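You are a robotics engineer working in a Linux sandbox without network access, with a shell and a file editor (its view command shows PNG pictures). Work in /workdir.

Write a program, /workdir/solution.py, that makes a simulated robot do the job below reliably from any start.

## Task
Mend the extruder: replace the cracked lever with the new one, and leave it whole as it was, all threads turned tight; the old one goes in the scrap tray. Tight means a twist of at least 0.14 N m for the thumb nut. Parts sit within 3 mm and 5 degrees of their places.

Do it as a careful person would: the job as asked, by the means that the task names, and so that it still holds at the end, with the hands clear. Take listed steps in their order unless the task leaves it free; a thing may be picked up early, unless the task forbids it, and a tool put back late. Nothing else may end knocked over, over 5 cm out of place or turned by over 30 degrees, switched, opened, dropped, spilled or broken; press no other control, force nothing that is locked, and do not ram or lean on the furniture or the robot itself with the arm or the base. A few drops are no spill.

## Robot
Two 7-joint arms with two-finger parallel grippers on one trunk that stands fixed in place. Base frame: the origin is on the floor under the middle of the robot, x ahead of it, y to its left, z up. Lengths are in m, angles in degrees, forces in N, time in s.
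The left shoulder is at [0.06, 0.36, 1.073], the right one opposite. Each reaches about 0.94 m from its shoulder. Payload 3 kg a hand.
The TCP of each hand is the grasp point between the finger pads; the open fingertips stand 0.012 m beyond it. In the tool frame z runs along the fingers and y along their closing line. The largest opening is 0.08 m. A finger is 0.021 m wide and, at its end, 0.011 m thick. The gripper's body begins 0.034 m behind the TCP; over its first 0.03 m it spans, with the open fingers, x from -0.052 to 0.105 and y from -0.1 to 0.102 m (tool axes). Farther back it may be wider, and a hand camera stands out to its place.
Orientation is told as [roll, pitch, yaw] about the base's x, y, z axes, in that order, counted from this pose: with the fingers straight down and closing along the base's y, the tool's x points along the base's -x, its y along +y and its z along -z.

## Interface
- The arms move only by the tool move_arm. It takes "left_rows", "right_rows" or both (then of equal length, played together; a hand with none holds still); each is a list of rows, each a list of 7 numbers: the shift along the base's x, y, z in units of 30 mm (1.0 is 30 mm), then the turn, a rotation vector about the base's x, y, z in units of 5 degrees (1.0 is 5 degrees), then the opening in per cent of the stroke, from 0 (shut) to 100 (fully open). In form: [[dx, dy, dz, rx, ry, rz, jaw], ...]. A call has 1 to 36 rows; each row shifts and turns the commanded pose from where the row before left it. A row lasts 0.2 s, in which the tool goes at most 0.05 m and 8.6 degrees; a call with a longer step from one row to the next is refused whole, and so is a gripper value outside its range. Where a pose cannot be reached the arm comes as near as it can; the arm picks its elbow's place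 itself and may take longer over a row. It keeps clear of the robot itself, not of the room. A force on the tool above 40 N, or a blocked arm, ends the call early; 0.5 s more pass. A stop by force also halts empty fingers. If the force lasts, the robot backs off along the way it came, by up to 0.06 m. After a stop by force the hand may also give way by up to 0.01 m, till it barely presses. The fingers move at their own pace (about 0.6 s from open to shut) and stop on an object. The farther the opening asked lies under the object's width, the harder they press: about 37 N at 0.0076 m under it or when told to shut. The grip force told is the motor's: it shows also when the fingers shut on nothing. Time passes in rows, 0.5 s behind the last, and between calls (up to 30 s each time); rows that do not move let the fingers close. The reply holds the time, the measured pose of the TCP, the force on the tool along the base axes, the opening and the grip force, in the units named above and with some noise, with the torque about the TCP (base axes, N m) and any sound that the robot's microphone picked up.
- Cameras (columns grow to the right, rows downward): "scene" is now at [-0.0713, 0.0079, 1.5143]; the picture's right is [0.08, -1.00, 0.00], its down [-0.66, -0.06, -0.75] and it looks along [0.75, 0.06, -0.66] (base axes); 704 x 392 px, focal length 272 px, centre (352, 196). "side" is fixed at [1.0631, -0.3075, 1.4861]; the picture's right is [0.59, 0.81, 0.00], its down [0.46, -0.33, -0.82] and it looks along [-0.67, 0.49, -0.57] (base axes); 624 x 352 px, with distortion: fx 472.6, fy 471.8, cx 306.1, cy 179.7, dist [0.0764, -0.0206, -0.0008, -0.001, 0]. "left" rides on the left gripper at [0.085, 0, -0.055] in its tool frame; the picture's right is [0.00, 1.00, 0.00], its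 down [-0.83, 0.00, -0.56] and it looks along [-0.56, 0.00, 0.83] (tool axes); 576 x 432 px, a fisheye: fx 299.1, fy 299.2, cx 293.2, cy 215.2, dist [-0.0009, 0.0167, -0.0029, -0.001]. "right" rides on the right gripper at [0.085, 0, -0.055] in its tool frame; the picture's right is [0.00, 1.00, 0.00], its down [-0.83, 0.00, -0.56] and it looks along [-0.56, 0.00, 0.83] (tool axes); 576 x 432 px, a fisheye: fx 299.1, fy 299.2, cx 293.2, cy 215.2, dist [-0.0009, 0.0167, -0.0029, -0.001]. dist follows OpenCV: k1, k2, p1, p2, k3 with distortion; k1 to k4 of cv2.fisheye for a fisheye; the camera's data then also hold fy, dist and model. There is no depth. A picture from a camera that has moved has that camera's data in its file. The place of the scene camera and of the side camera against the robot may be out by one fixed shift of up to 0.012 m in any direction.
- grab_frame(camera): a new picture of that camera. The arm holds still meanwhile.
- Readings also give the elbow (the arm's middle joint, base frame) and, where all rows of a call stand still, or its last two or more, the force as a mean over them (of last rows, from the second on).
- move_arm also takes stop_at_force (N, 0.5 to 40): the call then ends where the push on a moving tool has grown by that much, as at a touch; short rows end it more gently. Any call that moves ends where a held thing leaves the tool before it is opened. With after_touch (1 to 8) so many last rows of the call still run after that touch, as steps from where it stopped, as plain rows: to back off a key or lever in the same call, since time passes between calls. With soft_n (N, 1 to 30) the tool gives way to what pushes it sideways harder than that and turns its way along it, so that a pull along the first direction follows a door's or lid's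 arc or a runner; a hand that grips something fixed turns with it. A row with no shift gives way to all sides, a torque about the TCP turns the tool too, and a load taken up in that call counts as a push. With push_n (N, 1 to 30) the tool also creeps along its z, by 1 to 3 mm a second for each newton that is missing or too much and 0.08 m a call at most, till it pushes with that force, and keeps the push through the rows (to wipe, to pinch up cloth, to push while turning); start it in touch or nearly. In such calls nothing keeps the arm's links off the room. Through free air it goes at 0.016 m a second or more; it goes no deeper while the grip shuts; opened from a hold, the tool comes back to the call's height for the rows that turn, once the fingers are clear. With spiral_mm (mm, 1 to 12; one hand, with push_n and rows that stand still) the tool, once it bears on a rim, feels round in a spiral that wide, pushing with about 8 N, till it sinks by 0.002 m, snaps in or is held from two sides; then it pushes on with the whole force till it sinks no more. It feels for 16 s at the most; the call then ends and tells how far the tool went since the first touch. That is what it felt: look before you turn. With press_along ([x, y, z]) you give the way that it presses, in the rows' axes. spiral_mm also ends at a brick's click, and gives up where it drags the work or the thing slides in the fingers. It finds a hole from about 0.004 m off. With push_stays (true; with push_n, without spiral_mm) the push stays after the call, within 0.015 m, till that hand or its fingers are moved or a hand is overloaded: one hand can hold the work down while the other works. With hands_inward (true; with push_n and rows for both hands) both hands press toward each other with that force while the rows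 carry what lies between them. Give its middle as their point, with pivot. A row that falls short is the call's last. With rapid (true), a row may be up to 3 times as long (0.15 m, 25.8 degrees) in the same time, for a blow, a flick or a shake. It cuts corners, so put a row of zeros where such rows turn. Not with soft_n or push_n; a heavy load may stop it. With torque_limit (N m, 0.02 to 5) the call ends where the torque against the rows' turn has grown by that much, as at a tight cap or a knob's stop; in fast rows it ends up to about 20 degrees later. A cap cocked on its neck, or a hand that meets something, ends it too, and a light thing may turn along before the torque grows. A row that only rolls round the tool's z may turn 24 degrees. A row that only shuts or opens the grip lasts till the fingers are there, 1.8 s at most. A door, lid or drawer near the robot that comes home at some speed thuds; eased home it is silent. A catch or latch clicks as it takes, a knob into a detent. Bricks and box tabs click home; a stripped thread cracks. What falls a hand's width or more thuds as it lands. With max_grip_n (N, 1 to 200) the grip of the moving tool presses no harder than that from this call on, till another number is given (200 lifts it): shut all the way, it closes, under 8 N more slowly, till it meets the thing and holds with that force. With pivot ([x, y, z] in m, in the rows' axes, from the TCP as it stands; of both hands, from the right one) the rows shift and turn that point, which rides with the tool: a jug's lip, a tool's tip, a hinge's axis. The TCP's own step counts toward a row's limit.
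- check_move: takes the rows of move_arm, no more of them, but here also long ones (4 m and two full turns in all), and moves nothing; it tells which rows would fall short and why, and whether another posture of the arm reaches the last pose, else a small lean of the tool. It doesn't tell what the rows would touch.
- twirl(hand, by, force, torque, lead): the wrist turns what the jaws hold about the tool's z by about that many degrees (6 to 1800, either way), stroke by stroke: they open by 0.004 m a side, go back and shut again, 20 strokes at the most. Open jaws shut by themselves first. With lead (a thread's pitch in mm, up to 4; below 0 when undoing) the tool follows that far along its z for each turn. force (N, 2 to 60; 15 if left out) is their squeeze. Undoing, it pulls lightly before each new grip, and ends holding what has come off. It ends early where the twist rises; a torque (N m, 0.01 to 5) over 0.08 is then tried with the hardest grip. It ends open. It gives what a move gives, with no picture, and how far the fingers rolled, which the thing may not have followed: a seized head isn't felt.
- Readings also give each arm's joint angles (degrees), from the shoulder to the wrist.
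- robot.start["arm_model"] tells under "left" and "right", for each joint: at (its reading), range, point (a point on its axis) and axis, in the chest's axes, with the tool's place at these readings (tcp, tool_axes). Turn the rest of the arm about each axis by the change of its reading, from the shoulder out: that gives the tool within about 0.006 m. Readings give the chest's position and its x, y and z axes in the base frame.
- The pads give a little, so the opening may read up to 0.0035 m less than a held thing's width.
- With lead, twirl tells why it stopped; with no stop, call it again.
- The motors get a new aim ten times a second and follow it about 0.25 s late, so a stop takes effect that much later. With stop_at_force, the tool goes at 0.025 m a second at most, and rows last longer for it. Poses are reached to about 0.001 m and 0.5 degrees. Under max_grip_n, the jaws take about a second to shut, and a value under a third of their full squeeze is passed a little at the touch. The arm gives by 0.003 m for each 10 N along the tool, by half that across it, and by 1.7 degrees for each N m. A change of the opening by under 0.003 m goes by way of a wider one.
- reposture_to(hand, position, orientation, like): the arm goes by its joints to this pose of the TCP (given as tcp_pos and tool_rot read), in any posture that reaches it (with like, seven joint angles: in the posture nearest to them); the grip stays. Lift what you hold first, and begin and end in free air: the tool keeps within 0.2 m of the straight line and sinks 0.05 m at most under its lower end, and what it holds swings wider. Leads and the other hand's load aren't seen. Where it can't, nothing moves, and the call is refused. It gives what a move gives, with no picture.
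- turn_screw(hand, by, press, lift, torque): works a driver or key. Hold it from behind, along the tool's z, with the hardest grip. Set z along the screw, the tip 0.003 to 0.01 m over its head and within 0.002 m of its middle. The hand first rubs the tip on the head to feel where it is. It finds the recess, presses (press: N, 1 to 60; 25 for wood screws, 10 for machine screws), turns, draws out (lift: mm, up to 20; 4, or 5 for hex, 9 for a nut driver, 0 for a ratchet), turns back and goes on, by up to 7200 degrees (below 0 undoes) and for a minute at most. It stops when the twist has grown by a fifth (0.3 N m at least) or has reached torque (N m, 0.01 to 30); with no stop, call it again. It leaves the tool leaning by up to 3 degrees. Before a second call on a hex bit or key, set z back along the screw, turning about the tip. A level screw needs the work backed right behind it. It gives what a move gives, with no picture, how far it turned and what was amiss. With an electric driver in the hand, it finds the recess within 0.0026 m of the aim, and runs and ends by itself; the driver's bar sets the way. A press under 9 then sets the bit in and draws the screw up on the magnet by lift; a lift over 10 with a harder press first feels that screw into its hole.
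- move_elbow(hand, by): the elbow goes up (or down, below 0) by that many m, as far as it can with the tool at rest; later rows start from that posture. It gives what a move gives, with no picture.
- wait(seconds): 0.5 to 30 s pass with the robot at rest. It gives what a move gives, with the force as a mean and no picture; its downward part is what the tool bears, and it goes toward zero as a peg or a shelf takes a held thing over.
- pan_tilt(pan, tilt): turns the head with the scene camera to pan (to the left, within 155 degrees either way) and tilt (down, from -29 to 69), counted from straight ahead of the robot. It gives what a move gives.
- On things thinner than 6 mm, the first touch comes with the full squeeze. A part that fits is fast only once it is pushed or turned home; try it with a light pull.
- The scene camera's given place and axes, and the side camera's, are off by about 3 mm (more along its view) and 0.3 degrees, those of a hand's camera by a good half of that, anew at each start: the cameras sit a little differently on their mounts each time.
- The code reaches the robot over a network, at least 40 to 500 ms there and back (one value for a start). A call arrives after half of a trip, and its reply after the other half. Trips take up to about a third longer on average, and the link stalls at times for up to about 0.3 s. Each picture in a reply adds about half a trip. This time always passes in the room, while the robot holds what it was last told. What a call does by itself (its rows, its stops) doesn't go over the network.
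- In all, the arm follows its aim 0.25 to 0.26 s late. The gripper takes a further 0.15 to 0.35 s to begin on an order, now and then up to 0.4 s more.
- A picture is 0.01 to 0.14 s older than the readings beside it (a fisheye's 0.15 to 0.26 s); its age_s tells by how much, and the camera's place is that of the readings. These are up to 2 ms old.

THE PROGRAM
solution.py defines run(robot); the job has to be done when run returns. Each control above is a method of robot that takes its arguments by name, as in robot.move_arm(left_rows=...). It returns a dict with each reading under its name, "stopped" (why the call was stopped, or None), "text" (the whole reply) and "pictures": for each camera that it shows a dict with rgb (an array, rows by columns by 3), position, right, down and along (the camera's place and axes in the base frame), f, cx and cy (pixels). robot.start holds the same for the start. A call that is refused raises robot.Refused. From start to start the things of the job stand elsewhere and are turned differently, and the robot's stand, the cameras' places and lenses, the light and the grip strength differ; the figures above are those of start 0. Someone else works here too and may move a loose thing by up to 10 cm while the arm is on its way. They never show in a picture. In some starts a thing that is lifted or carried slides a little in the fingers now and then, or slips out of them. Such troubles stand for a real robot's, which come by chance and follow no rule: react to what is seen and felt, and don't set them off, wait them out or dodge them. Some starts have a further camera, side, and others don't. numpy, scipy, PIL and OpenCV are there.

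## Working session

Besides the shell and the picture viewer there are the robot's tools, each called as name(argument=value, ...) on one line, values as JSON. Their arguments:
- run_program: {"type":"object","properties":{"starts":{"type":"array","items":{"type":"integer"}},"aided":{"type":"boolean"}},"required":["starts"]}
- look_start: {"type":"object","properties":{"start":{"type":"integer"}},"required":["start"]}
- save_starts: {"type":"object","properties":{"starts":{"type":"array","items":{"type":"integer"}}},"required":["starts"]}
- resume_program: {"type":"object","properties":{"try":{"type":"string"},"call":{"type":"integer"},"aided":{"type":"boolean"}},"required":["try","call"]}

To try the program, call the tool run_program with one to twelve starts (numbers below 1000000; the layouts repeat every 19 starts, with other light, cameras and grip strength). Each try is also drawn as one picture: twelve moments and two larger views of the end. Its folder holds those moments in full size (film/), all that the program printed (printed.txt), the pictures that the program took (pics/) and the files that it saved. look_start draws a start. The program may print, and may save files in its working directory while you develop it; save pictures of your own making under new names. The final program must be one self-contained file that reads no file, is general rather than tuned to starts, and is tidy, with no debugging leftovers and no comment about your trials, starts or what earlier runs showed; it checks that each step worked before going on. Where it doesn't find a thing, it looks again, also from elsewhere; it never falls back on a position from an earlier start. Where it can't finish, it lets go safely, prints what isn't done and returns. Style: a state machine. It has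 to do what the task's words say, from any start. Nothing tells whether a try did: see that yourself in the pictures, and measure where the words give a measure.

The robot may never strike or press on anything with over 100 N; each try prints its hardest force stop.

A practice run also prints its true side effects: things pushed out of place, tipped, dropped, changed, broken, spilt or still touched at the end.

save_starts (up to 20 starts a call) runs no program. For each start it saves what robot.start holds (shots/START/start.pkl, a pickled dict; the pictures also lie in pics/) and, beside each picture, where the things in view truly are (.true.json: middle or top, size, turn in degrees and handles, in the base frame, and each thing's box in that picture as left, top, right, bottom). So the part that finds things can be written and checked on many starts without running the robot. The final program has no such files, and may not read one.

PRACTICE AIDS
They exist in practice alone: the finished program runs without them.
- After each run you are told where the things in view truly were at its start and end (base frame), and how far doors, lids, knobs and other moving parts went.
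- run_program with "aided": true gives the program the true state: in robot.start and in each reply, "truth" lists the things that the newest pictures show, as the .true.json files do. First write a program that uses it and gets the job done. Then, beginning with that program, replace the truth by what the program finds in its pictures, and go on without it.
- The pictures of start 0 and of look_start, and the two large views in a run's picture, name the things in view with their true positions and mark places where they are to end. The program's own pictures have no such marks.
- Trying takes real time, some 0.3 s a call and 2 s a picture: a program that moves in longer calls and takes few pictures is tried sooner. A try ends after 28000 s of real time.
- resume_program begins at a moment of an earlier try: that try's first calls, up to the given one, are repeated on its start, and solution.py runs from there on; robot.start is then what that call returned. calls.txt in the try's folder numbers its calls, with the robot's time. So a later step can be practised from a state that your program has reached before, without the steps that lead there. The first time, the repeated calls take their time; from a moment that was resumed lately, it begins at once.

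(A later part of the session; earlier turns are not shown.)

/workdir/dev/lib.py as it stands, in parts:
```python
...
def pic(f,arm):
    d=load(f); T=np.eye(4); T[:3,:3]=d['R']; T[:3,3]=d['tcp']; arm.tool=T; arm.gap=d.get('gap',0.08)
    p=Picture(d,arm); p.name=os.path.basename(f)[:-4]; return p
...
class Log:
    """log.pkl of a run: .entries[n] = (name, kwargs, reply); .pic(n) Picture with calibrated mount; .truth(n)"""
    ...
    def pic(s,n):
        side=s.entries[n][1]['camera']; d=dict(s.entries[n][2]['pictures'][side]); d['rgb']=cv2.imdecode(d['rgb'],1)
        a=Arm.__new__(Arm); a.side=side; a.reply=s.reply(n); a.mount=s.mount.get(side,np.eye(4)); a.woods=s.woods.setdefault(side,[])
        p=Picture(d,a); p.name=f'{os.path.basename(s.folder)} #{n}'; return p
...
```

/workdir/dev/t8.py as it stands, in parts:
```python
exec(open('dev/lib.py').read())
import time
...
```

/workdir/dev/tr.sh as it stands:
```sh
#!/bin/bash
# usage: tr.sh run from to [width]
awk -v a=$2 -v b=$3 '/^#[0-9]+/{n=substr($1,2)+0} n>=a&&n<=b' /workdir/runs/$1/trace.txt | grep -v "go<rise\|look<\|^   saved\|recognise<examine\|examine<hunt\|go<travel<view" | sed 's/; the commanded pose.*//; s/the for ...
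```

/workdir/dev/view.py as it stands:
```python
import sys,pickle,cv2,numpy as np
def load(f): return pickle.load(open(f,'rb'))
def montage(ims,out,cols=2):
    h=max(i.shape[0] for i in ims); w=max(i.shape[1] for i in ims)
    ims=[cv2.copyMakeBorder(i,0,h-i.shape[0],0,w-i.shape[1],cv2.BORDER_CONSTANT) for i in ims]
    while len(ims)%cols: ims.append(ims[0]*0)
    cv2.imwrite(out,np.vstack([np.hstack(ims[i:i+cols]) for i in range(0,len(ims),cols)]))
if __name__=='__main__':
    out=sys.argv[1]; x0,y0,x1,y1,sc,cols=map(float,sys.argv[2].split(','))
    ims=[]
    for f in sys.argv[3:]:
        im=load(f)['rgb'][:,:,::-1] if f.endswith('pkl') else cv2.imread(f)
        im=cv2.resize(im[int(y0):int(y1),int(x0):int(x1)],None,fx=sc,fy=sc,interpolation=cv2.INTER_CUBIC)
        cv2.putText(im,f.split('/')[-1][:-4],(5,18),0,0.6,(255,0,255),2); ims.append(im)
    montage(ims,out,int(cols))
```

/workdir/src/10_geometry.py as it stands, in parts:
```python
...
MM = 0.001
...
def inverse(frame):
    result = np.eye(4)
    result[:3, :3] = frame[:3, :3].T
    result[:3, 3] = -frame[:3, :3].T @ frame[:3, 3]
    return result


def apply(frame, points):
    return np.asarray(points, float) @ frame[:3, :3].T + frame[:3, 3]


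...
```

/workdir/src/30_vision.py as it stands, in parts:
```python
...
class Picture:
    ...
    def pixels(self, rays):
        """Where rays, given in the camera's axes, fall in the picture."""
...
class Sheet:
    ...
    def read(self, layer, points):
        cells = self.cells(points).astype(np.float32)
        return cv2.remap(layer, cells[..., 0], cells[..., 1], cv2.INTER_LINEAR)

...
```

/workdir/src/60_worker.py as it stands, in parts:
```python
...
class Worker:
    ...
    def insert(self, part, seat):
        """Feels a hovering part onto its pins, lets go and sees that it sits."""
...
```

```bash
cd /workdir; cat > dev/crop.py <<'EOF'
# usage: crop.py run:frame:x,y,z[:half] ...
import sys; sys.path.insert(0,'dev')
exec(open('dev/lib.py').read())
logs={}; ims=[]
for a in sys.argv[1:]:
    r,n,at,*h=a.split(':'); L=logs.setdefault(r,None) or Log(r); logs[r]=L; n=int(n); n=min(k for k in L.frames if k>=n); p=L.pic(n)
    c=p.pixels(apply(inverse(p.camera),np.array(at.split(','),float)*MM)); h=int(h[0]) if h else 45
    im=cv2.getRectSubPix(p.rgb[:,:,::-1].astype(np.uint8),(2*h,2*h),tuple(map(float,c))); im=cv2.resize(im,(400,400),interpolation=cv2.INTER_CUBIC)
    cv2.putText(im,f'{r[-7:]} {n}',(5,18),0,0.6,(255,0,255),2); ims.append(im)
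montage(ims,'v/a.png',min(4,len(ims)))
EOF
dev/tr.sh 022_start47 356 366 | grep "fit \|^#36[0-1]"; dev/tr.sh 022_start63 345 366 | grep "fit "|head -4; grep "fit recognise<sight<take grey\|fit recognise<sight<put grey" runs/02[02]_*/trace.txt | awk '{print $1,$3,$6}' | sed 's/runs.//; s/.trace.txt://; s/recognise<sight<//' | awk '{a[$1]=a[$1]" "substr($2,1,1)$3} END{for(k in a) print k,a[k]}' | sort
```

```text
 fit recognise<sight<take grey q 0.79 e 0.7 at [507.51 -15.51 906.71] yaw -119.4 lean 0.0 moved [-0. 0.26 -0.02 0.01 -0.02 0.87]
#361 708.3 L go<take n1 d[2.31 3.39 0.71] r1 | [507.9 -15.8 943.1] [0.0, -0.2, -119.7] F[-0.6, 0.3, 0.4] T0.02 g31.0/0 j7 -74
 fit recognise<sight<take green q 0.86 e 1.3 at [738.11 -5.21 908.41] yaw 164.2 lean 0.1 moved [-0.15 -0.15 0.05 -0.03 -0.02 -0.09]
#353 634.1 R carry<hover<fit n21 d[-128.42 -49.19 69.95] r61 | [ 605.8 -69.1 1008.6] [0.1, 0.1, 45.1] F[0.3, 0.3, 0.1] T0.0 g10.7/36 j7 -13
 fit check_hold<hover<fit green q 0.33 e -0.8 at [594.48 -61.48 995.77] yaw -134.6 lean 0.3 moved [ 2.26 -0.56 1. 0.34 -0.2 -0.28]
 fit check_hold<hover<fit green q 0.72 e 1.0 at [595.4 -59.84 992.58] yaw -134.9 lean 0.2 moved [ 0.45 -0.13 4.27 0. 0.04 -0.05]
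020_start50  p0.93 p0.87 t0.94 t0.87
020_start51  p0.74 p0.74 t0.78 t0.80
020_start52  p0.77 p0.75 t0.82 t0.75
020_start53  p0.77 p0.81 t0.76 t0.75
020_start54  p0.80 p0.74 t0.77 t0.78
020_start55  p0.96 p0.97 t0.94 t0.97
020_start56  p0.82 p0.80 t0.77 t0.78
020_start57  p0.73 p0.74 t0.76 t0.81 t0.74
020_start58  p0.73 p0.74 t0.83 t0.74
020_start59  p0.90 p0.94 t0.84 t0.97
020_start60  p0.80 p0.77 t0.80 t0.79
020_start62  p0.86 p0.74 t0.79 t0.78
022_start44  p0.95 p0.83 t0.97 t0.97 t0.75 t0.74
022_start45  p0.71 p0.78 t0.00 t0.75 t0.73 t0.59 t0.75 t0.78
022_start46  p0.83 p0.76
022_start47  p0.79 t0.54 t0.58 t0.79 t0.62 p0.57 p0.61 p0.59 p0.49
022_start48  p0.78 p0.75 t0.79 t0.76
022_start49  p0.73 t0.79 t0.92 p0.96 t0.75 t0.94
022_start63  t0.97 t0.56 t0.54 t0.55 t0.49 t0.59
022_start64  p0.72 t0.65
022_start65  p0.73 p0.79 t0.78 t0.80
022_start66  p0.76 t0.90 p0.85 t0.80 t0.74
022_start67  p0.80 p0.73
022_start68  t0.78
```

```bash
cd /workdir; python3 dev/crop.py 022_start47:358:507.5,-15.5,908 022_start47:408:681.5,183,908 022_start47:416:599,38,1000 022_start47:190:681.5,183,908:30 022_start63:445:656.6,63.4,908 022_start63:454:564,-69,998 022_start63:437:656.6,63.4,908:30 022_start64:89:743,349,909:30
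```

```text
(no output)
```

View /workdir/v/a.png

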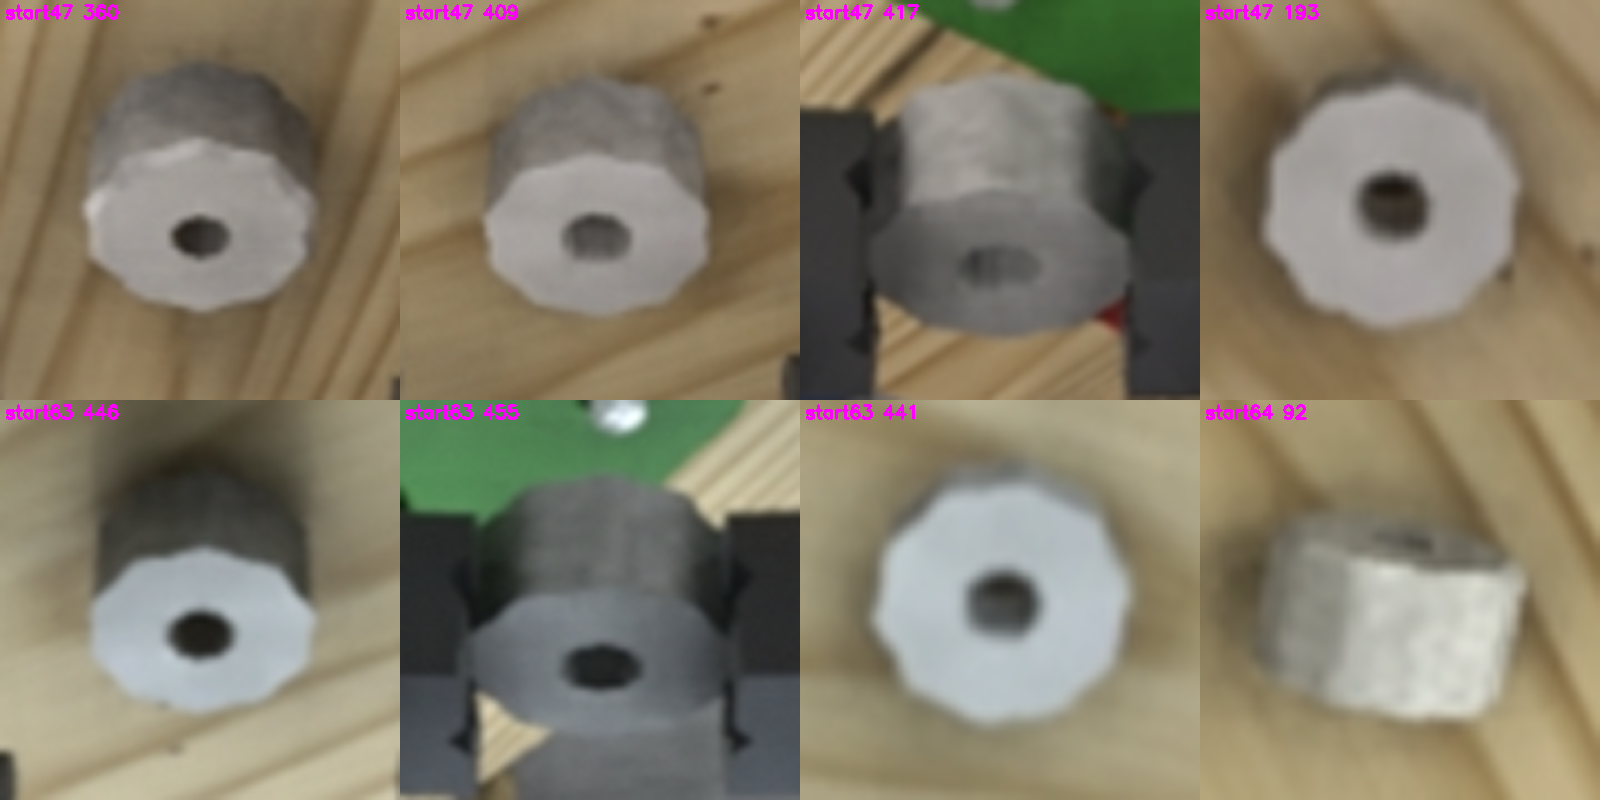

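```bash
cd /workdir && ls && ls src dev && wc -l src/* && cat src/00_head.py src/10_geometry.py src/20_shapes.py
```

```text
dev
pics
runs
shots
solution.py
src
src_bak_ctx4
src_bak_ctx5a
start0
v
dev:
base.py
base2.py
build.sh
chroma.py
col.py
crop.py
e1.py
e2.py
e3.py
e4.py
e5.py
e6.py
e7.py
e8.py
e9.py
ed.py
geo.py
hooks.py
lay.py
lib.py
resume.sh
slip.py
states.py
t1.py
t10.py
t11.py
t12.py
t13.py
t14.py
t15.py
t16.py
t17.py
t18.py
t19.py
t2.py
t20.py
t21.py
t22.py
t23.py
t24.py
t25.py
t26.py
t27.py
t3.py
t4.py
t5.py
t6.py
t7.py
t8.py
t9.py
tr.sh
twists.py
view.py

src:
00_head.py
10_geometry.py
20_shapes.py
30_vision.py
40_arm.py
50_bench.py
60_worker.py
70_job.py
    8 src/00_head.py
   87 src/10_geometry.py
  160 src/20_shapes.py
  388 src/30_vision.py
  173 src/40_arm.py
  452 src/50_bench.py
  440 src/60_worker.py
  260 src/70_job.py
 1968 total
"""Mends the extruder: the cracked lever goes in the scrap tray and the new one takes its place.

The things are found by fitting their shapes to the hand cameras' pictures. A
state machine undoes the thumb nuts, lifts the cover, swaps the levers, refits
the cover and tightens the nuts. Each step is checked by sight or by feel; one
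that did not work is taken up again from what is then seen.
"""

import collections
import enum
import functools
import heapq
import itertools
import math

import cv2
import numpy as np
from scipy import ndimage
from scipy.spatial import ConvexHull
from scipy.spatial.transform import Rotation

MM = 0.001
UP = np.array([0.0, 0.0, 1.0])
FINGERS_DOWN = np.diag([-1.0, 1.0, -1.0, 1.0])


# ---------------------------------------------------------------------------
# Poses (4 x 4 matrices; lengths in m, angles in degrees)
# ---------------------------------------------------------------------------

def pose(shift=(0, 0, 0), turn=(0, 0, 0)):
    """The pose with this place and this rotation vector."""
    result = np.eye(4)
    result[:3, :3] = cv2.Rodrigues(np.radians(np.array(turn, float)))[0]
    result[:3, 3] = shift
    return result


def flat(x, y, z, yaw=0.0):
    return pose((x, y, z), (0, 0, yaw))


def inverse(frame):
    result = np.eye(4)
    result[:3, :3] = frame[:3, :3].T
    result[:3, 3] = -frame[:3, :3].T @ frame[:3, 3]
    return result


def apply(frame, points):
    return np.asarray(points, float) @ frame[:3, :3].T + frame[:3, 3]


def raised(frame, height):
    return flat(0, 0, height) @ frame


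def unit(vectors):
    return vectors / np.maximum(np.linalg.norm(vectors, axis=-1, keepdims=True), 1e-12)


def wrap(angle):
    return (angle + 180) % 360 - 180


def yaw_of(frame):
    return math.degrees(math.atan2(frame[1, 0], frame[0, 0]))


def lean_of(frame):
    return math.degrees(math.acos(np.clip(frame[2, 2], -1, 1)))


def turn_between(start, end):
    """The rotation vector, in base axes, that turns one pose into the other."""
    return Rotation.from_matrix(end[:3, :3] @ start[:3, :3].T).as_rotvec(degrees=True)


def apart(first, second):
    """The level distance between two poses."""
    return float(np.linalg.norm(first[:2, 3] - second[:2, 3]))


def angle_between(start, end):
    return float(np.linalg.norm(turn_between(start, end)))


def about(point, turn):
    """The motion that turns things about a point."""
    return flat(*point) @ pose(turn=turn) @ flat(*-np.asarray(point))


def ramp(value, low, high):
    return np.clip((value - low) / (high - low), 0, 1)


# ---------------------------------------------------------------------------
# Shapes: every thing is a few upright convex prisms (measures in mm)
# ---------------------------------------------------------------------------

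def disc(x, y, radius, corners=24):
    angle = np.arange(corners) * 2 * np.pi / corners
    return np.stack([x + radius * np.cos(angle), y + radius * np.sin(angle)], 1)


def box(x0, x1, y0, y1, radius=0.0):
    """Points whose hull is a rectangle with rounded corners."""
    return np.vstack([disc(x, y, radius, 16) for x in (x0 + radius, x1 - radius) for y in (y0 + radius, y1 - radius)])


class Solid:
    """One convex piece. Only pieces with a colour are fitted to pictures."""

    colour = None

    def __init__(self, corners):
        self.corners = np.array(corners, float) * MM
        planes = np.unique(ConvexHull(self.corners).equations.round(6), axis=0)
        self.normals, self.offsets = planes[:, :3], -planes[:, 3]

    def entry(self, eyes, rays, margin=0.0):
        """How far each ray goes before it enters the piece, grown by a margin."""
        slope = rays @ self.normals.T
        slope[slope == 0] = 1e-12
        length = (self.offsets + margin - eyes @ self.normals.T) / slope
        near = np.where(slope < 0, length, 0).max(1)
        far = np.where(slope > 0, length, np.inf).min(1)
        return np.where(near < far, near, np.inf)

    def distance(self, points):
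        """A lower bound of each point's distance, below zero inside."""
        return (points @ self.normals.T - self.offsets).max(1)

    def room_to(self, other, offset):
        """A lower bound of the distance to another piece, whose pose in this one's axes is given."""
        return max((apply(frame, second.corners) @ first.normals.T - first.offsets).min(0).max()
                   for first, second, frame in ((self, other, offset), (other, self, inverse(offset))))


class Prism(Solid):
    """An upright piece. Round holes are given by middle and radius; a rib shows by its shaded walls."""

    def __init__(self, outline, z0, z1, colour=None, holes=(), is_rib=False):
        outline = np.array(outline, float)
        outline = outline[cv2.convexHull(outline.astype(np.float32), returnPoints=False)[:, 0]]
        super().__init__([(x, y, z) for x, y in outline for z in (z0, z1)])
        self.outline, self.z0, self.z1 = outline * MM, z0 * MM, z1 * MM
        self.colour, self.holes, self.is_rib = colour, np.array(holes, float).reshape(-1, 3) * MM, is_rib
        self.edges = self._sample_edges()

    def _sample_edges(self):
        """Points on the edges, each with the normals of its two faces."""
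        samples, sides = [], np.roll(self.outline, -1, 0) - self.outline
        walls = unit(np.c_[sides[:, 1], -sides[:, 0], np.zeros(len(sides))])
        count = max(1, round((self.z1 - self.z0) / (2 * MM)))
        heights = self.z0 + (np.arange(count) + 0.5) / count * (self.z1 - self.z0)
        for index, (corner, side) in enumerate(zip(self.outline, sides)):
            count = max(1, round(np.linalg.norm(side) / (2 * MM)))
            for share in (np.arange(count) + 0.5) / count:
                x, y = corner + share * side
                samples.append(((x, y, self.z1), UP, walls[index]))
                samples.append(((x, y, self.z0), -UP, walls[index]))
            samples += [((*corner, z), walls[index - 1], walls[index]) for z in heights]
        return np.array(samples).transpose(1, 0, 2)

    def shifted(self, x, y, z):
        return Prism(self.outline / MM + (x, y), self.z0 / MM + z, self.z1 / MM + z,
                     self.colour, self.holes / MM + (x, y, 0))

    def rims(self, z):
        """Points round the holes at this height, with the ways into the holes."""
        ring = np.c_[disc(0, 0, 1, 16), np.zeros(16)]
        points = [(x, y, z) + radius * ring for x, y, radius in self.holes]
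        return np.reshape(points, (-1, 3)), np.tile(-ring, (len(self.holes), 1))


def corners_of(shape):
    return np.vstack([piece.corners for piece in shape])


def middle_of(shape):
    corners = corners_of(shape)
    return (corners.min(0) + corners.max(0)) / 2


def lying(shape, roll):
    """The place of a shape that rests on a level plane, rolled about its x, over the origin."""
    turned = pose(turn=(roll, 0, 0))
    corners = apply(turned, corners_of(shape))
    x, y, _ = apply(turned, middle_of(shape))
    return flat(-x, -y, -corners[:, 2].min()) @ turned


# The extruder's origin lies on the bench, under the middle of the cover.
STUDS = ((-30, -16), (30, -16))
PIVOT = (-20, 15)
NUT_SEATS = [(*stud, 73) for stud in STUDS]
COVER_SEAT = (0, 0, 67)
LEVER_SEAT = (*PIVOT, 54)
LEAD, THREAD_LENGTH = 0.8 * MM, 3.3 * MM

# Upside down, the cover lies on its rib and one edge, tipped by this angle.
COVER_TIPS = 16.6

FRAME = [
    Prism(box(-55, 55, -45, 45, 5), 0, 6),
    Prism(box(-30, 30, -26, 26), 6, 48),
    Prism(box(-40, 40, -28, 28, 6), 48.3, 54, "green"),
    Prism(box(-37, -10, -2.5, 5.5), 54, 64, "green"),
    Prism(box(-45, -37, -2.5, 5.5), 55, 63),
    Prism(disc(0, -4, 6), 54, 66),
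    Prism(box(17, 26, -8, 8), 54, 65),
    Prism(disc(21.5, 23.5, 2, 8), 54, 66),
    Prism(disc(*PIVOT, 2.5, 8), 54, 66),
    *[Prism(disc(*stud, 5.8), 54, 67, "green") for stud in STUDS],
    *[Prism(disc(*stud, 2.3, 8), 67, 78) for stud in STUDS],
]
COVER = [
    Prism(box(-40, 40, -28, 28, 6), 0, 6, "green", [(0, -4, 7), *[(*stud, 3) for stud in STUDS]]),
    Prism(box(-17.8, 17.8, 8.2, 19.8), 6, 16.8, "green", is_rib=True),
]
NUT = [Prism(disc(0, 0, 9.85, 10), 0, 12, "grey", [(0, 0, 2.5)])]
TRAY = [Prism(box(-59.5, 59.5, -37.4, 37.4, 9.2), 4.4, 20.8, "red"), Prism(box(-50, 50, -28, 28), 0, 4)]
TRAY_HALF, TRAY_FLOOR = np.array([60, 37.5]) * MM, 4 * MM
TRAY_WALLS = [Prism(box(*side), 0, 22) for side in (
    (-60, -56, -37, 37), (56, 60, -37, 37), (-60, 60, -37.5, -33.5), (-60, 60, 33.5, 37.5))]


def lever_shape(colour):
    """Hub with its bore, bar and idler bearing; the origin is on the bore's axis."""
    return [Prism(disc(0, 0, 7.3), 0, 12, colour, [(0, 0, 3.1)]),
            Prism([*disc(78, 0, 5.45), (4, 5.45), (4, -5.45)], 0, 12, colour),
            Prism(disc(21, -5.3, 6.3), 3, 9, "grey")]


OLD_LEVER, NEW_LEVER = lever_shape("yellow"), lever_shape("orange")
EXTRUDER = FRAME + [piece.shifted(*seat) for shape, seat in (
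    (COVER, COVER_SEAT), (OLD_LEVER, LEVER_SEAT), (NUT, NUT_SEATS[0]), (NUT, NUT_SEATS[1])) for piece in shape]

# The hand, in the tool's axes: its body, its camera and the wrist.
HAND_BODY = [
    Solid([(side * x, y, z) for side in (1, -1) for x, y, z in (
        (33, -98, -34), (33, 98, -34), (44, -75, -42), (45, 0, -42),
        *[(x, y, z) for z in (-53, -120) for x, y in ((30, -107), (51, -78), (53, 10), (45, 75), (30, 104))])]),
    Prism(box(50, 106, -22, 22), -120, -36),
    Prism(disc(0, 0, 70, 8), -300, -100),
]


@functools.lru_cache(maxsize=None)
def finger_shape(*gaps_mm):
    """The two fingers at an opening, or all the room that they sweep between two."""
    profile = ((0, 12), (0, -9), (8, -34), (27, -34), (27, -22), (13.5, 12))
    return [Solid([(x, side * (gap / 2 + y), z) for gap in gaps_mm for x in (-10.5, 10.5) for y, z in profile])
            for side in (1, -1)]
```

```bash
cd /workdir && cat src/30_vision.py
```

```text
# ---------------------------------------------------------------------------
# Pictures
# ---------------------------------------------------------------------------

class Picture:
    """One picture with its camera and the share of each colour at each pixel."""

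    def __init__(self, data, arm=None):
        self.data, self.arm = data, arm
        self.rgb = data["rgb"].astype(np.float32)
        self.told = np.eye(4)
        self.told[:3] = np.c_[data["right"], data["down"], data["along"], data["position"]]
        self.told[:3, :3] = Rotation.from_matrix(self.told[:3, :3]).as_matrix()
        self.valid = np.ones(self.rgb.shape[:2], np.float32)
        if arm:
            self.tool, self.fingers = arm.tool, finger_shape(round(arm.gap / MM))
            self.valid, self.body = self._hand_masks()
        self.share = self._colours()

    @property
    def camera(self):
        return self.told @ self.arm.mount if self.arm else self.told

    def _hand_masks(self):
        """The pixels that surely show the room, and some that surely show the gripper's grey body."""
        rows, columns = np.indices(self.rgb.shape[:2])
        across, down = columns - self.data["cx"], rows - self.data["cy"]
        in_lens, below_rim = np.hypot(across, down) < 305, rows - 410 + 0.00075 * across ** 2
        return (in_lens & (below_rim < 0)).astype(np.float32), (below_rim > 30) & (np.hypot(across, down) < 285)

    def _colours(self):
        """Colours are told against that of the wooden bench."""
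        level = np.log(cv2.GaussianBlur(self.rgb, (0, 0), 0.7) + 8)
        red, blue = level[..., 0] - level[..., 1], level[..., 2] - level[..., 1]
        wood = np.array([0.1, -0.26])
        if self.arm:
            wood += np.median(red[self.body]), np.median(blue[self.body])
        for width in (0.2, 0.14):
            near = (np.hypot(red - wood[0], blue - wood[1]) < width) & (level[..., 1] > 4.7) & (self.valid > 0)
            if near.mean() > 0.02:
                wood = np.array([np.median(red[near]), np.median(blue[near])])
        if self.arm:
            self.arm.woods.append(wood)
            wood = np.median(self.arm.woods, 0)
        red, blue = (red - wood[0]).astype(np.float32), (blue - wood[1]).astype(np.float32)
        self.chroma = red, blue
        return {
            "green": ramp(-red, 0.2, 0.36) * ramp(-blue, -0.12, 0.02),
            "orange": ramp(red, 0.11, 0.21) * ramp(-blue - red / 2, -0.28, -0.19) * ramp(-red, -0.75, -0.6),
            "yellow": ramp(-blue - np.abs(red + 0.02), 0.13, 0.31) * ramp(-np.abs(red), -0.24, -0.14),
            "red": ramp(red, 0.3, 0.48) * ramp(blue, -0.1, 0.03),
            "grey": ramp(blue, 0.06, 0.16) * ramp(-np.abs(red + 0.08), -0.2, -0.12),
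            "wood": ramp(-np.abs(red - 0.02), -0.18, -0.12) * ramp(-np.abs(blue + 0.06), -0.24, -0.18),
        }

    def pixels(self, rays):
        """Where rays, given in the camera's axes, fall in the picture."""
        data = self.data
        x, y, z = np.moveaxis(rays, -1, 0)
        k = data.get("dist")
        if data.get("model") == "fisheye":
            radius = np.hypot(x, y) + 1e-12
            angle = np.minimum(np.arctan2(radius, z), 1.4)
            square = angle * angle
            scale = angle * (1 + square * (k[0] + square * (k[1] + square * (k[2] + square * k[3])))) / radius
        else:
            scale = 1 / np.maximum(z, 1e-6)
        return np.stack([data["cx"] + data["f"] * x * scale, data["cy"] + data.get("fy", data["f"]) * y * scale], -1)

    def sample(self, layer, rays):
        """A layer of the picture along a two-dimensional array of rays."""
        spots = np.clip(self.pixels(rays), -9, 9999).astype(np.float32)
        return cv2.remap(layer, spots[..., 0], spots[..., 1], cv2.INTER_LINEAR)

    def first_hits(self, rays, scene):
        """For rays in the camera's axes: the first piece that each meets, or None."""
        if self.arm:
            scene = scene + [(self.fingers, self.tool)]
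        pieces, lengths = [None], [np.full(len(rays), 99.0)]
        for shape, place in scene:
            camera = inverse(place) @ self.camera
            local = rays @ camera[:3, :3].T
            pieces += shape
            lengths += [piece.entry(camera[:3, 3], local) for piece in shape]
        return pieces, np.argmin(lengths, 0)


# ---------------------------------------------------------------------------
# Fitting shapes to the edges in pictures
# ---------------------------------------------------------------------------

PIXEL = 1 / 299.0
EDGE_WEIGHT = 0.5
EDGE_BIAS = 0.15
Edges = collections.namedtuple("Edges", "points planes worth wanted")

# Quality is the share of a shape's edges that lie where they should; evidence is those less the missing ones.
Fit = collections.namedtuple("Fit", "place quality evidence")
NO_FIT = Fit(None, 0.0, 0.0)


def visible_edges(picture, shape, place, scene):
    """The points on a shape's edges that the picture should show.

    Yields the piece, whether they lie within its outline, the points, their rays
    and the ways across the edge, off the piece's face (both in the camera's axes).
    """
    view = inverse(picture.camera) @ place
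    eye = inverse(view)[:3, 3]
    groups = []
    for piece in shape:
        if piece.colour:
            points, first, second = piece.edges
            facing = [((eye - points) * face).sum(1) > 0 for face in (first, second)]
            on_end = facing[0] & (first[:, 2] != 0)
            end_shines = piece.colour == "grey" and on_end.any() and abs(place[2, 2]) > 0.5
            edges = points, np.cross(first, second), np.where(on_end[:, None], second, first + second)
            groups.append((piece, False, *np.array(edges)[:, on_end if end_shines else facing[0] != facing[1]]))
            if piece.is_rib:
                groups.append((piece, True, *np.array(edges)[:, on_end & facing[1] & (first[:, 2] > 0)]))
            if len(piece.holes) and on_end.any():
                points, inward = piece.rims(points[on_end][0, 2])
                groups.append((piece, True, points, np.cross(UP, inward), inward))
    for piece, is_inner, points, along, outward in filter(lambda group: len(group[2]), groups):
        rays = unit(points - eye)
        across = unit(np.cross(along, rays))
        across *= np.sign((across * outward).sum(1, keepdims=True))
        rays, across = rays @ view[:3, :3].T, across @ view[:3, :3].T
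        probes = rays + np.array([-2.5, -0.7, 0.7, 3.5])[:, None, None] * PIXEL * across
        pieces, hits = picture.first_hits(probes.reshape(-1, 3), scene)
        hits = hits.reshape(4, -1)
        alike = np.array([bool(other) and other.colour == piece.colour for other in pieces])[hits]
        own = np.array([other is piece for other in pieces])[hits]
        if is_inner:
            keep = own.all(0)
        elif piece.colour == "grey":
            keep = own[:2].all(0)
        else:
            keep = own[1] & alike[0] & ~alike[2:].any(0)
        if keep.any():
            keep &= picture.sample(picture.valid, probes).min(0) > 0.99
        if keep.any():
            yield piece, is_inner, points[keep], rays[keep], across[keep]


def measure_edges(picture, shape, place, scene, reach):
    """Looks for each visible edge within `reach` pixels of where it should be.

    Gives the points that were found, for each the normal of the plane of sight
    in which it was seen and its worth, and the worth of all that were looked
    for. Small features are worth nearly as much as long outlines.
    """
    found, planes, worth, wanted = [np.zeros((0, 3))], [np.zeros((0, 3))], [], 0.0
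    steps = np.arange(-2 * reach - 6, 2 * reach + 7) / 2
    middle = slice(6, -6)
    for piece, is_inner, points, rays, across in visible_edges(picture, shape, place, scene):
        line = rays[:, None] + steps[:, None] * PIXEL * across[:, None]
        colour = picture.sample(picture.rgb, line)
        slope = np.linalg.norm(np.roll(colour, 1, 1) - np.roll(colour, -1, 1), axis=2)
        share = picture.sample(picture.share[piece.colour], line)
        light = colour.sum(2) + 30

        def inside(values):
            return (values[:, 1:-11] + values[:, 2:-10] + values[:, 3:-9]) / 3

        def outside(values):
            return (values[:, 9:-3] + values[:, 10:-2] + values[:, 11:-1]) / 3

        likely = inside(share) - outside(share)
        if is_inner or piece.colour == "grey":
            darker = ramp(1 - outside(light) / inside(light), 0.05, 0.3)
            likely = np.maximum(likely, darker * (1 if is_inner else inside(share)))
        peak = (slope[:, middle] >= slope[:, 5:-7]) & (slope[:, middle] > slope[:, 7:-5])
        score = peak * likely * np.sqrt(slope[:, middle]) / (1 + (steps[middle] / (reach + 1)) ** 2)
        best, row = score.argmax(1), np.arange(len(points))
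        faintest = np.clip(0.025 * light[row, best + 6], 3, 8)
        good = (likely[row, best] > 0.4) & (slope[row, best + 6] > faintest) & peak[row, best]
        before, top, after = (slope[row, best + 6 + k] for k in (-1, 0, 1))
        shift = steps[best + 6] + 0.25 * (after - before) / np.maximum(2 * top - before - after, 1e-6)
        found.append(points[good])
        planes.append(unit(across - (shift * PIXEL)[:, None] * rays)[good])
        worth += [1 / (len(points) + 15)] * good.sum()
        wanted += len(points) / (len(points) + 15)
    return Edges(np.vstack(found), np.vstack(planes), np.array(worth), wanted)


def misses(view, edges):
    """By how many pixels the points, seen under this view, miss their edges."""
    return (unit(apply(view, edges.points)) * edges.planes).sum(1) / PIXEL


def judge(place, seen, errors):
    """How well the edges that were looked for bear a place out."""
    found = (np.concatenate([edges.worth for edges in seen]) / (1 + (errors / 1.3) ** 4)).sum()
    wanted = max(sum(edges.wanted for edges in seen), 0.8)
    return Fit(place, found / wanted, 2 * found - wanted)


def best_first(fits, least_quality):
    return sorted((entry for entry in fits if entry.quality > least_quality), key=lambda entry: -entry.evidence)


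def settle_values(residuals, values, softness):
    """Robust least squares; the values are scaled so that each has a prior of 0 +- 1."""
    for _ in range(5):
        base = residuals(values)
        slopes = np.array([(residuals(values + 1e-4 * step) - base) / 1e-4 for step in np.eye(len(values))])
        weighted = slopes * (EDGE_WEIGHT / (1 + (base / softness) ** 2))
        values = values - np.linalg.solve(weighted @ slopes.T + np.eye(len(values)), weighted @ base + values)
    return values


def fit(pictures, shape, guess, scene, spread, axes=None, reaches=(8, 4, 2, 2)):
    """Moves a shape onto its edges in the pictures.

    `spread` tells how far off the guess may be: three shifts in mm and three
    turns in degrees, along and about `axes`.
    """
    if axes is None:
        axes = flat(*apply(guess, middle_of(shape)))
    scale = np.array(spread, float) * ([MM] * 3 + [1] * 3)
    local, cameras = inverse(axes) @ guess, [inverse(picture.camera) for picture in pictures]

    def place_for(values):
        return axes @ pose(*(values[:6] * scale).reshape(2, 3)) @ local

    def residuals(values):
        place = place_for(values)
        errors = [misses(camera @ place, edges) for camera, edges in zip(cameras, seen)]
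        return np.concatenate(errors) + values[6] * EDGE_BIAS

    values = np.zeros(7)
    for reach in reaches:
        place = place_for(values)
        seen = [measure_edges(picture, shape, place, scene + [(shape, place)], reach) for picture in pictures]
        values = settle_values(residuals, values, max(0.5, reach / 4))
    return judge(place_for(values), seen, residuals(values))


def calibrate(arm, pictures, shape, guess, spread):
    """Finds how the arm's camera sits on its mount from several views of a level shape.

    `spread` is that of the shape's guessed place, in mm. Gives the shape's fit.
    """
    def mount_and_place(values):
        mount = pose(values[:3] * 2 * MM, values[3:6] * 0.3)
        return mount, guess @ flat(*values[6:9] * spread * MM, values[9] * spread * 0.6)

    def residuals(values):
        mount, place = mount_and_place(values)
        errors = [misses(inverse(picture.told @ mount) @ place, edges) for picture, edges in zip(pictures, seen)]
        return np.concatenate(errors) + values[10] * EDGE_BIAS

    values = np.zeros(11)
    arm.mount, place = mount_and_place(values)
    for reach in (12, 8, 4, 2, 2):
        seen = [measure_edges(picture, shape, place, [(shape, place)], reach) for picture in pictures]
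        values = settle_values(residuals, values, max(0.5, reach / 4))
        arm.mount, place = mount_and_place(values)
    return judge(place, seen, residuals(values))


# ---------------------------------------------------------------------------
# Finding things that lie anywhere
# ---------------------------------------------------------------------------

class Sheet:
    """A level square of cells onto which pictures and shapes are thrown."""

    def __init__(self, middle, half, cell):
        self.cell, self.count = cell, 2 * round(half / cell) + 1
        self.corner = np.array(middle, float) - np.array([1, 1, 0]) * (self.count // 2) * cell

    def point(self, column, row):
        return self.corner + np.stack([column, row, np.zeros_like(row)], -1) * self.cell

    def cells(self, points):
        return (np.asarray(points)[..., :2] - self.corner[:2]) / self.cell

    def read(self, layer, points):
        cells = self.cells(points).astype(np.float32)
        return cv2.remap(layer, cells[..., 0], cells[..., 1], cv2.INTER_LINEAR)

    def throw(self, picture, layer):
        rows, columns = np.indices((self.count, self.count))
        return picture.sample(layer * picture.valid, apply(inverse(picture.camera), self.point(columns, rows)))

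    def sketch(self, eye, scene, colour=None):
        """Where the things show this colour (or show at all) when seen from the eye."""
        canvas = np.zeros((self.count, self.count), np.uint8)
        pieces = [(apply(place, piece.corners), piece) for shape, place in scene for piece in shape]
        for corners, piece in sorted(pieces, key=lambda entry: entry[0][:, 2].max()):
            stretch = (eye[2] - self.corner[2]) / np.maximum(eye[2] - corners[:, 2:], 0.005)
            outline = np.round(self.cells(eye + (corners - eye) * stretch) * 8).astype(np.int32)
            cv2.fillConvexPoly(canvas, cv2.convexHull(outline), int(colour in (None, piece.colour)), shift=3)
        return canvas.astype(np.float32)

    def hidden(self, picture, scene):
        """The cells that known things or the fingers hide in this picture."""
        if picture.arm:
            scene = scene + [(picture.fingers, picture.tool)]
        return cv2.dilate(self.sketch(picture.camera[:3, 3], scene), np.ones((3, 3)))


def patches(picture, colour, sheet, area, scene, factor):
    """The middles of the patches of a colour whose area is within a factor of this one, the likeliest first."""
    seen = sheet.throw(picture, picture.share[colour]) * (1 - sheet.hidden(picture, scene))
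    mask = cv2.morphologyEx((seen > 0.5).astype(np.uint8), cv2.MORPH_OPEN, np.ones((3, 3)))
    mask = cv2.morphologyEx(mask, cv2.MORPH_CLOSE, np.ones((3, 3)))
    _, _, stats, middles = cv2.connectedComponentsWithStats(mask)
    misfit = np.abs(np.log(stats[1:, cv2.CC_STAT_AREA] * sheet.cell ** 2 / area))
    return [sheet.point(*middles[1 + index]) for index in np.argsort(misfit) if misfit[index] < math.log(factor)]


def likely_places(picture, colour, shape, posture, patch, floor, yaws, scene, count):
    """The places on the floor near a patch at which a shape in this posture best matches the colour."""
    radius = np.abs(apply(posture, corners_of([piece for piece in shape if piece.colour]))[:, :2]).max()
    inner, outer = (Sheet(patch, radius * share + 0.012, 0.001) for share in (1.4, 2.1))
    shown = outer.throw(picture, np.ones_like(picture.valid)) * (1 - outer.hidden(picture, scene))
    evidence = (2 * outer.throw(picture, picture.share[colour]) - 1) * shown
    found = []
    for yaw in yaws:
        place = flat(patch[0], patch[1], floor, yaw)
        drawn = inner.sketch(picture.camera[:3, 3], [(shape, place @ posture)], colour)
        scores = cv2.matchTemplate(evidence, drawn - 0.5 * (cv2.dilate(drawn, np.ones((7, 7))) - drawn), cv2.TM_CCORR)
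        _, score, _, cell = cv2.minMaxLoc(scores)
        shift = (np.array(cell) - (outer.count - inner.count) / 2) * outer.cell
        found.append((score, flat(*shift, 0) @ place))
    best = []
    for _, place in sorted(found, key=lambda entry: -entry[0]):
        if len(best) < count and all(abs(wrap(yaw_of(place) - yaw_of(other))) > 15 for other in best):
            best.append(place)
    return [place @ posture for place in best]


def votes_for(pictures, colour, points):
    """How well the pictures agree that each of a two-dimensional array of points has a colour."""
    return np.mean([picture.sample(picture.share[colour] * picture.valid, apply(inverse(picture.camera), points))
                    for picture in pictures], 0)


def lumps(pictures, colour, floor, volume, scene):
    """The middles of the lumps of a colour near a point of the floor, those of about this volume first.

    Lumps that known things account for are left out; what has no colour counts as grey.
    """
    grid = floor + np.moveaxis(np.mgrid[0.003:0.1:0.003, -0.15:0.15:0.003, -0.15:0.15:0.003], 0, -1)[..., ::-1]
    filled = np.array([votes_for(pictures, colour, layer) > 0.7 for layer in grid])
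    explained = np.zeros(filled.sum())
    for picture in pictures if filled.any() else ():
        pieces, hits = picture.first_hits(unit(apply(inverse(picture.camera), grid[filled])), scene)
        explained += np.array([bool(piece) and (piece.colour or "grey") == colour for piece in pieces])[hits]
    filled[filled] = explained < len(pictures) - 1
    labels, _ = ndimage.label(ndimage.binary_dilation(filled))
    misfit = np.abs(np.log((np.bincount(labels[filled], minlength=1) + 0.01) * 0.003 ** 3 / volume))
    return [grid[filled & (labels == label)].mean(0) for label in np.argsort(misfit) if misfit[label] < 3]


def likely_poses(pictures, colour, shape, middle, roll, yaws):
    """The leaning poses near a middle in which a shape, so rolled, best fills its colour in the pictures."""
    inner = np.vstack([piece.edges[0][::5] for piece in shape if piece.colour == colour]) - middle_of(shape)
    shifts = middle + 4 * MM * np.array(list(itertools.product((0, -1, 1), repeat=3)))
    turns = [flat(0, 0, 0, yaw) @ pose(turn=(0, pitch, 0)) @ pose(turn=(roll + tilt, 0, 0))
             for pitch in (0, -12, 12, -25, 25, -40, 40) for tilt in (0, -20, 20, -40, 40) for yaw in yaws]
    points = np.array([apply(turn, 0.9 * inner) for turn in turns])
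    scores = np.array([votes_for(pictures, colour, points + shift).mean(1) for shift in shifts])
    best = []
    for index in np.argsort(-scores.max(0).round(2), kind="stable"):
        if len(best) < 4 and all(angle_between(turns[index], other) > 25 for other in best):
            best.append(flat(*shifts[scores[:, index].argmax()]) @ turns[index] @ flat(*-middle_of(shape)))
    return best


def extruder_in(picture):
    """The best fit of the closed extruder to a picture, on a bench of unknown height."""
    found = [NO_FIT]
    eye = picture.camera[:3, 3]
    for depth in np.geomspace(0.17, 0.5, 10):
        sheet = Sheet(eye - depth * UP, 1.8 * depth, 0.003)
        for patch in patches(picture, "green", sheet, 4700e-6, [], 1.3)[:2]:
            for guess in likely_places(picture, "green", EXTRUDER, np.eye(4), patch, patch[2] - 0.07,
                                       range(0, 360, 10), [], 1):
                for half_turn in (0, 180):
                    found.append(fit([picture], EXTRUDER, guess @ flat(0, 0, 0, half_turn), [],
                                     (20, 20, 20, 0, 0, 8), reaches=(4, 3, 2)))
    return max(found, key=lambda entry: entry.quality)
```

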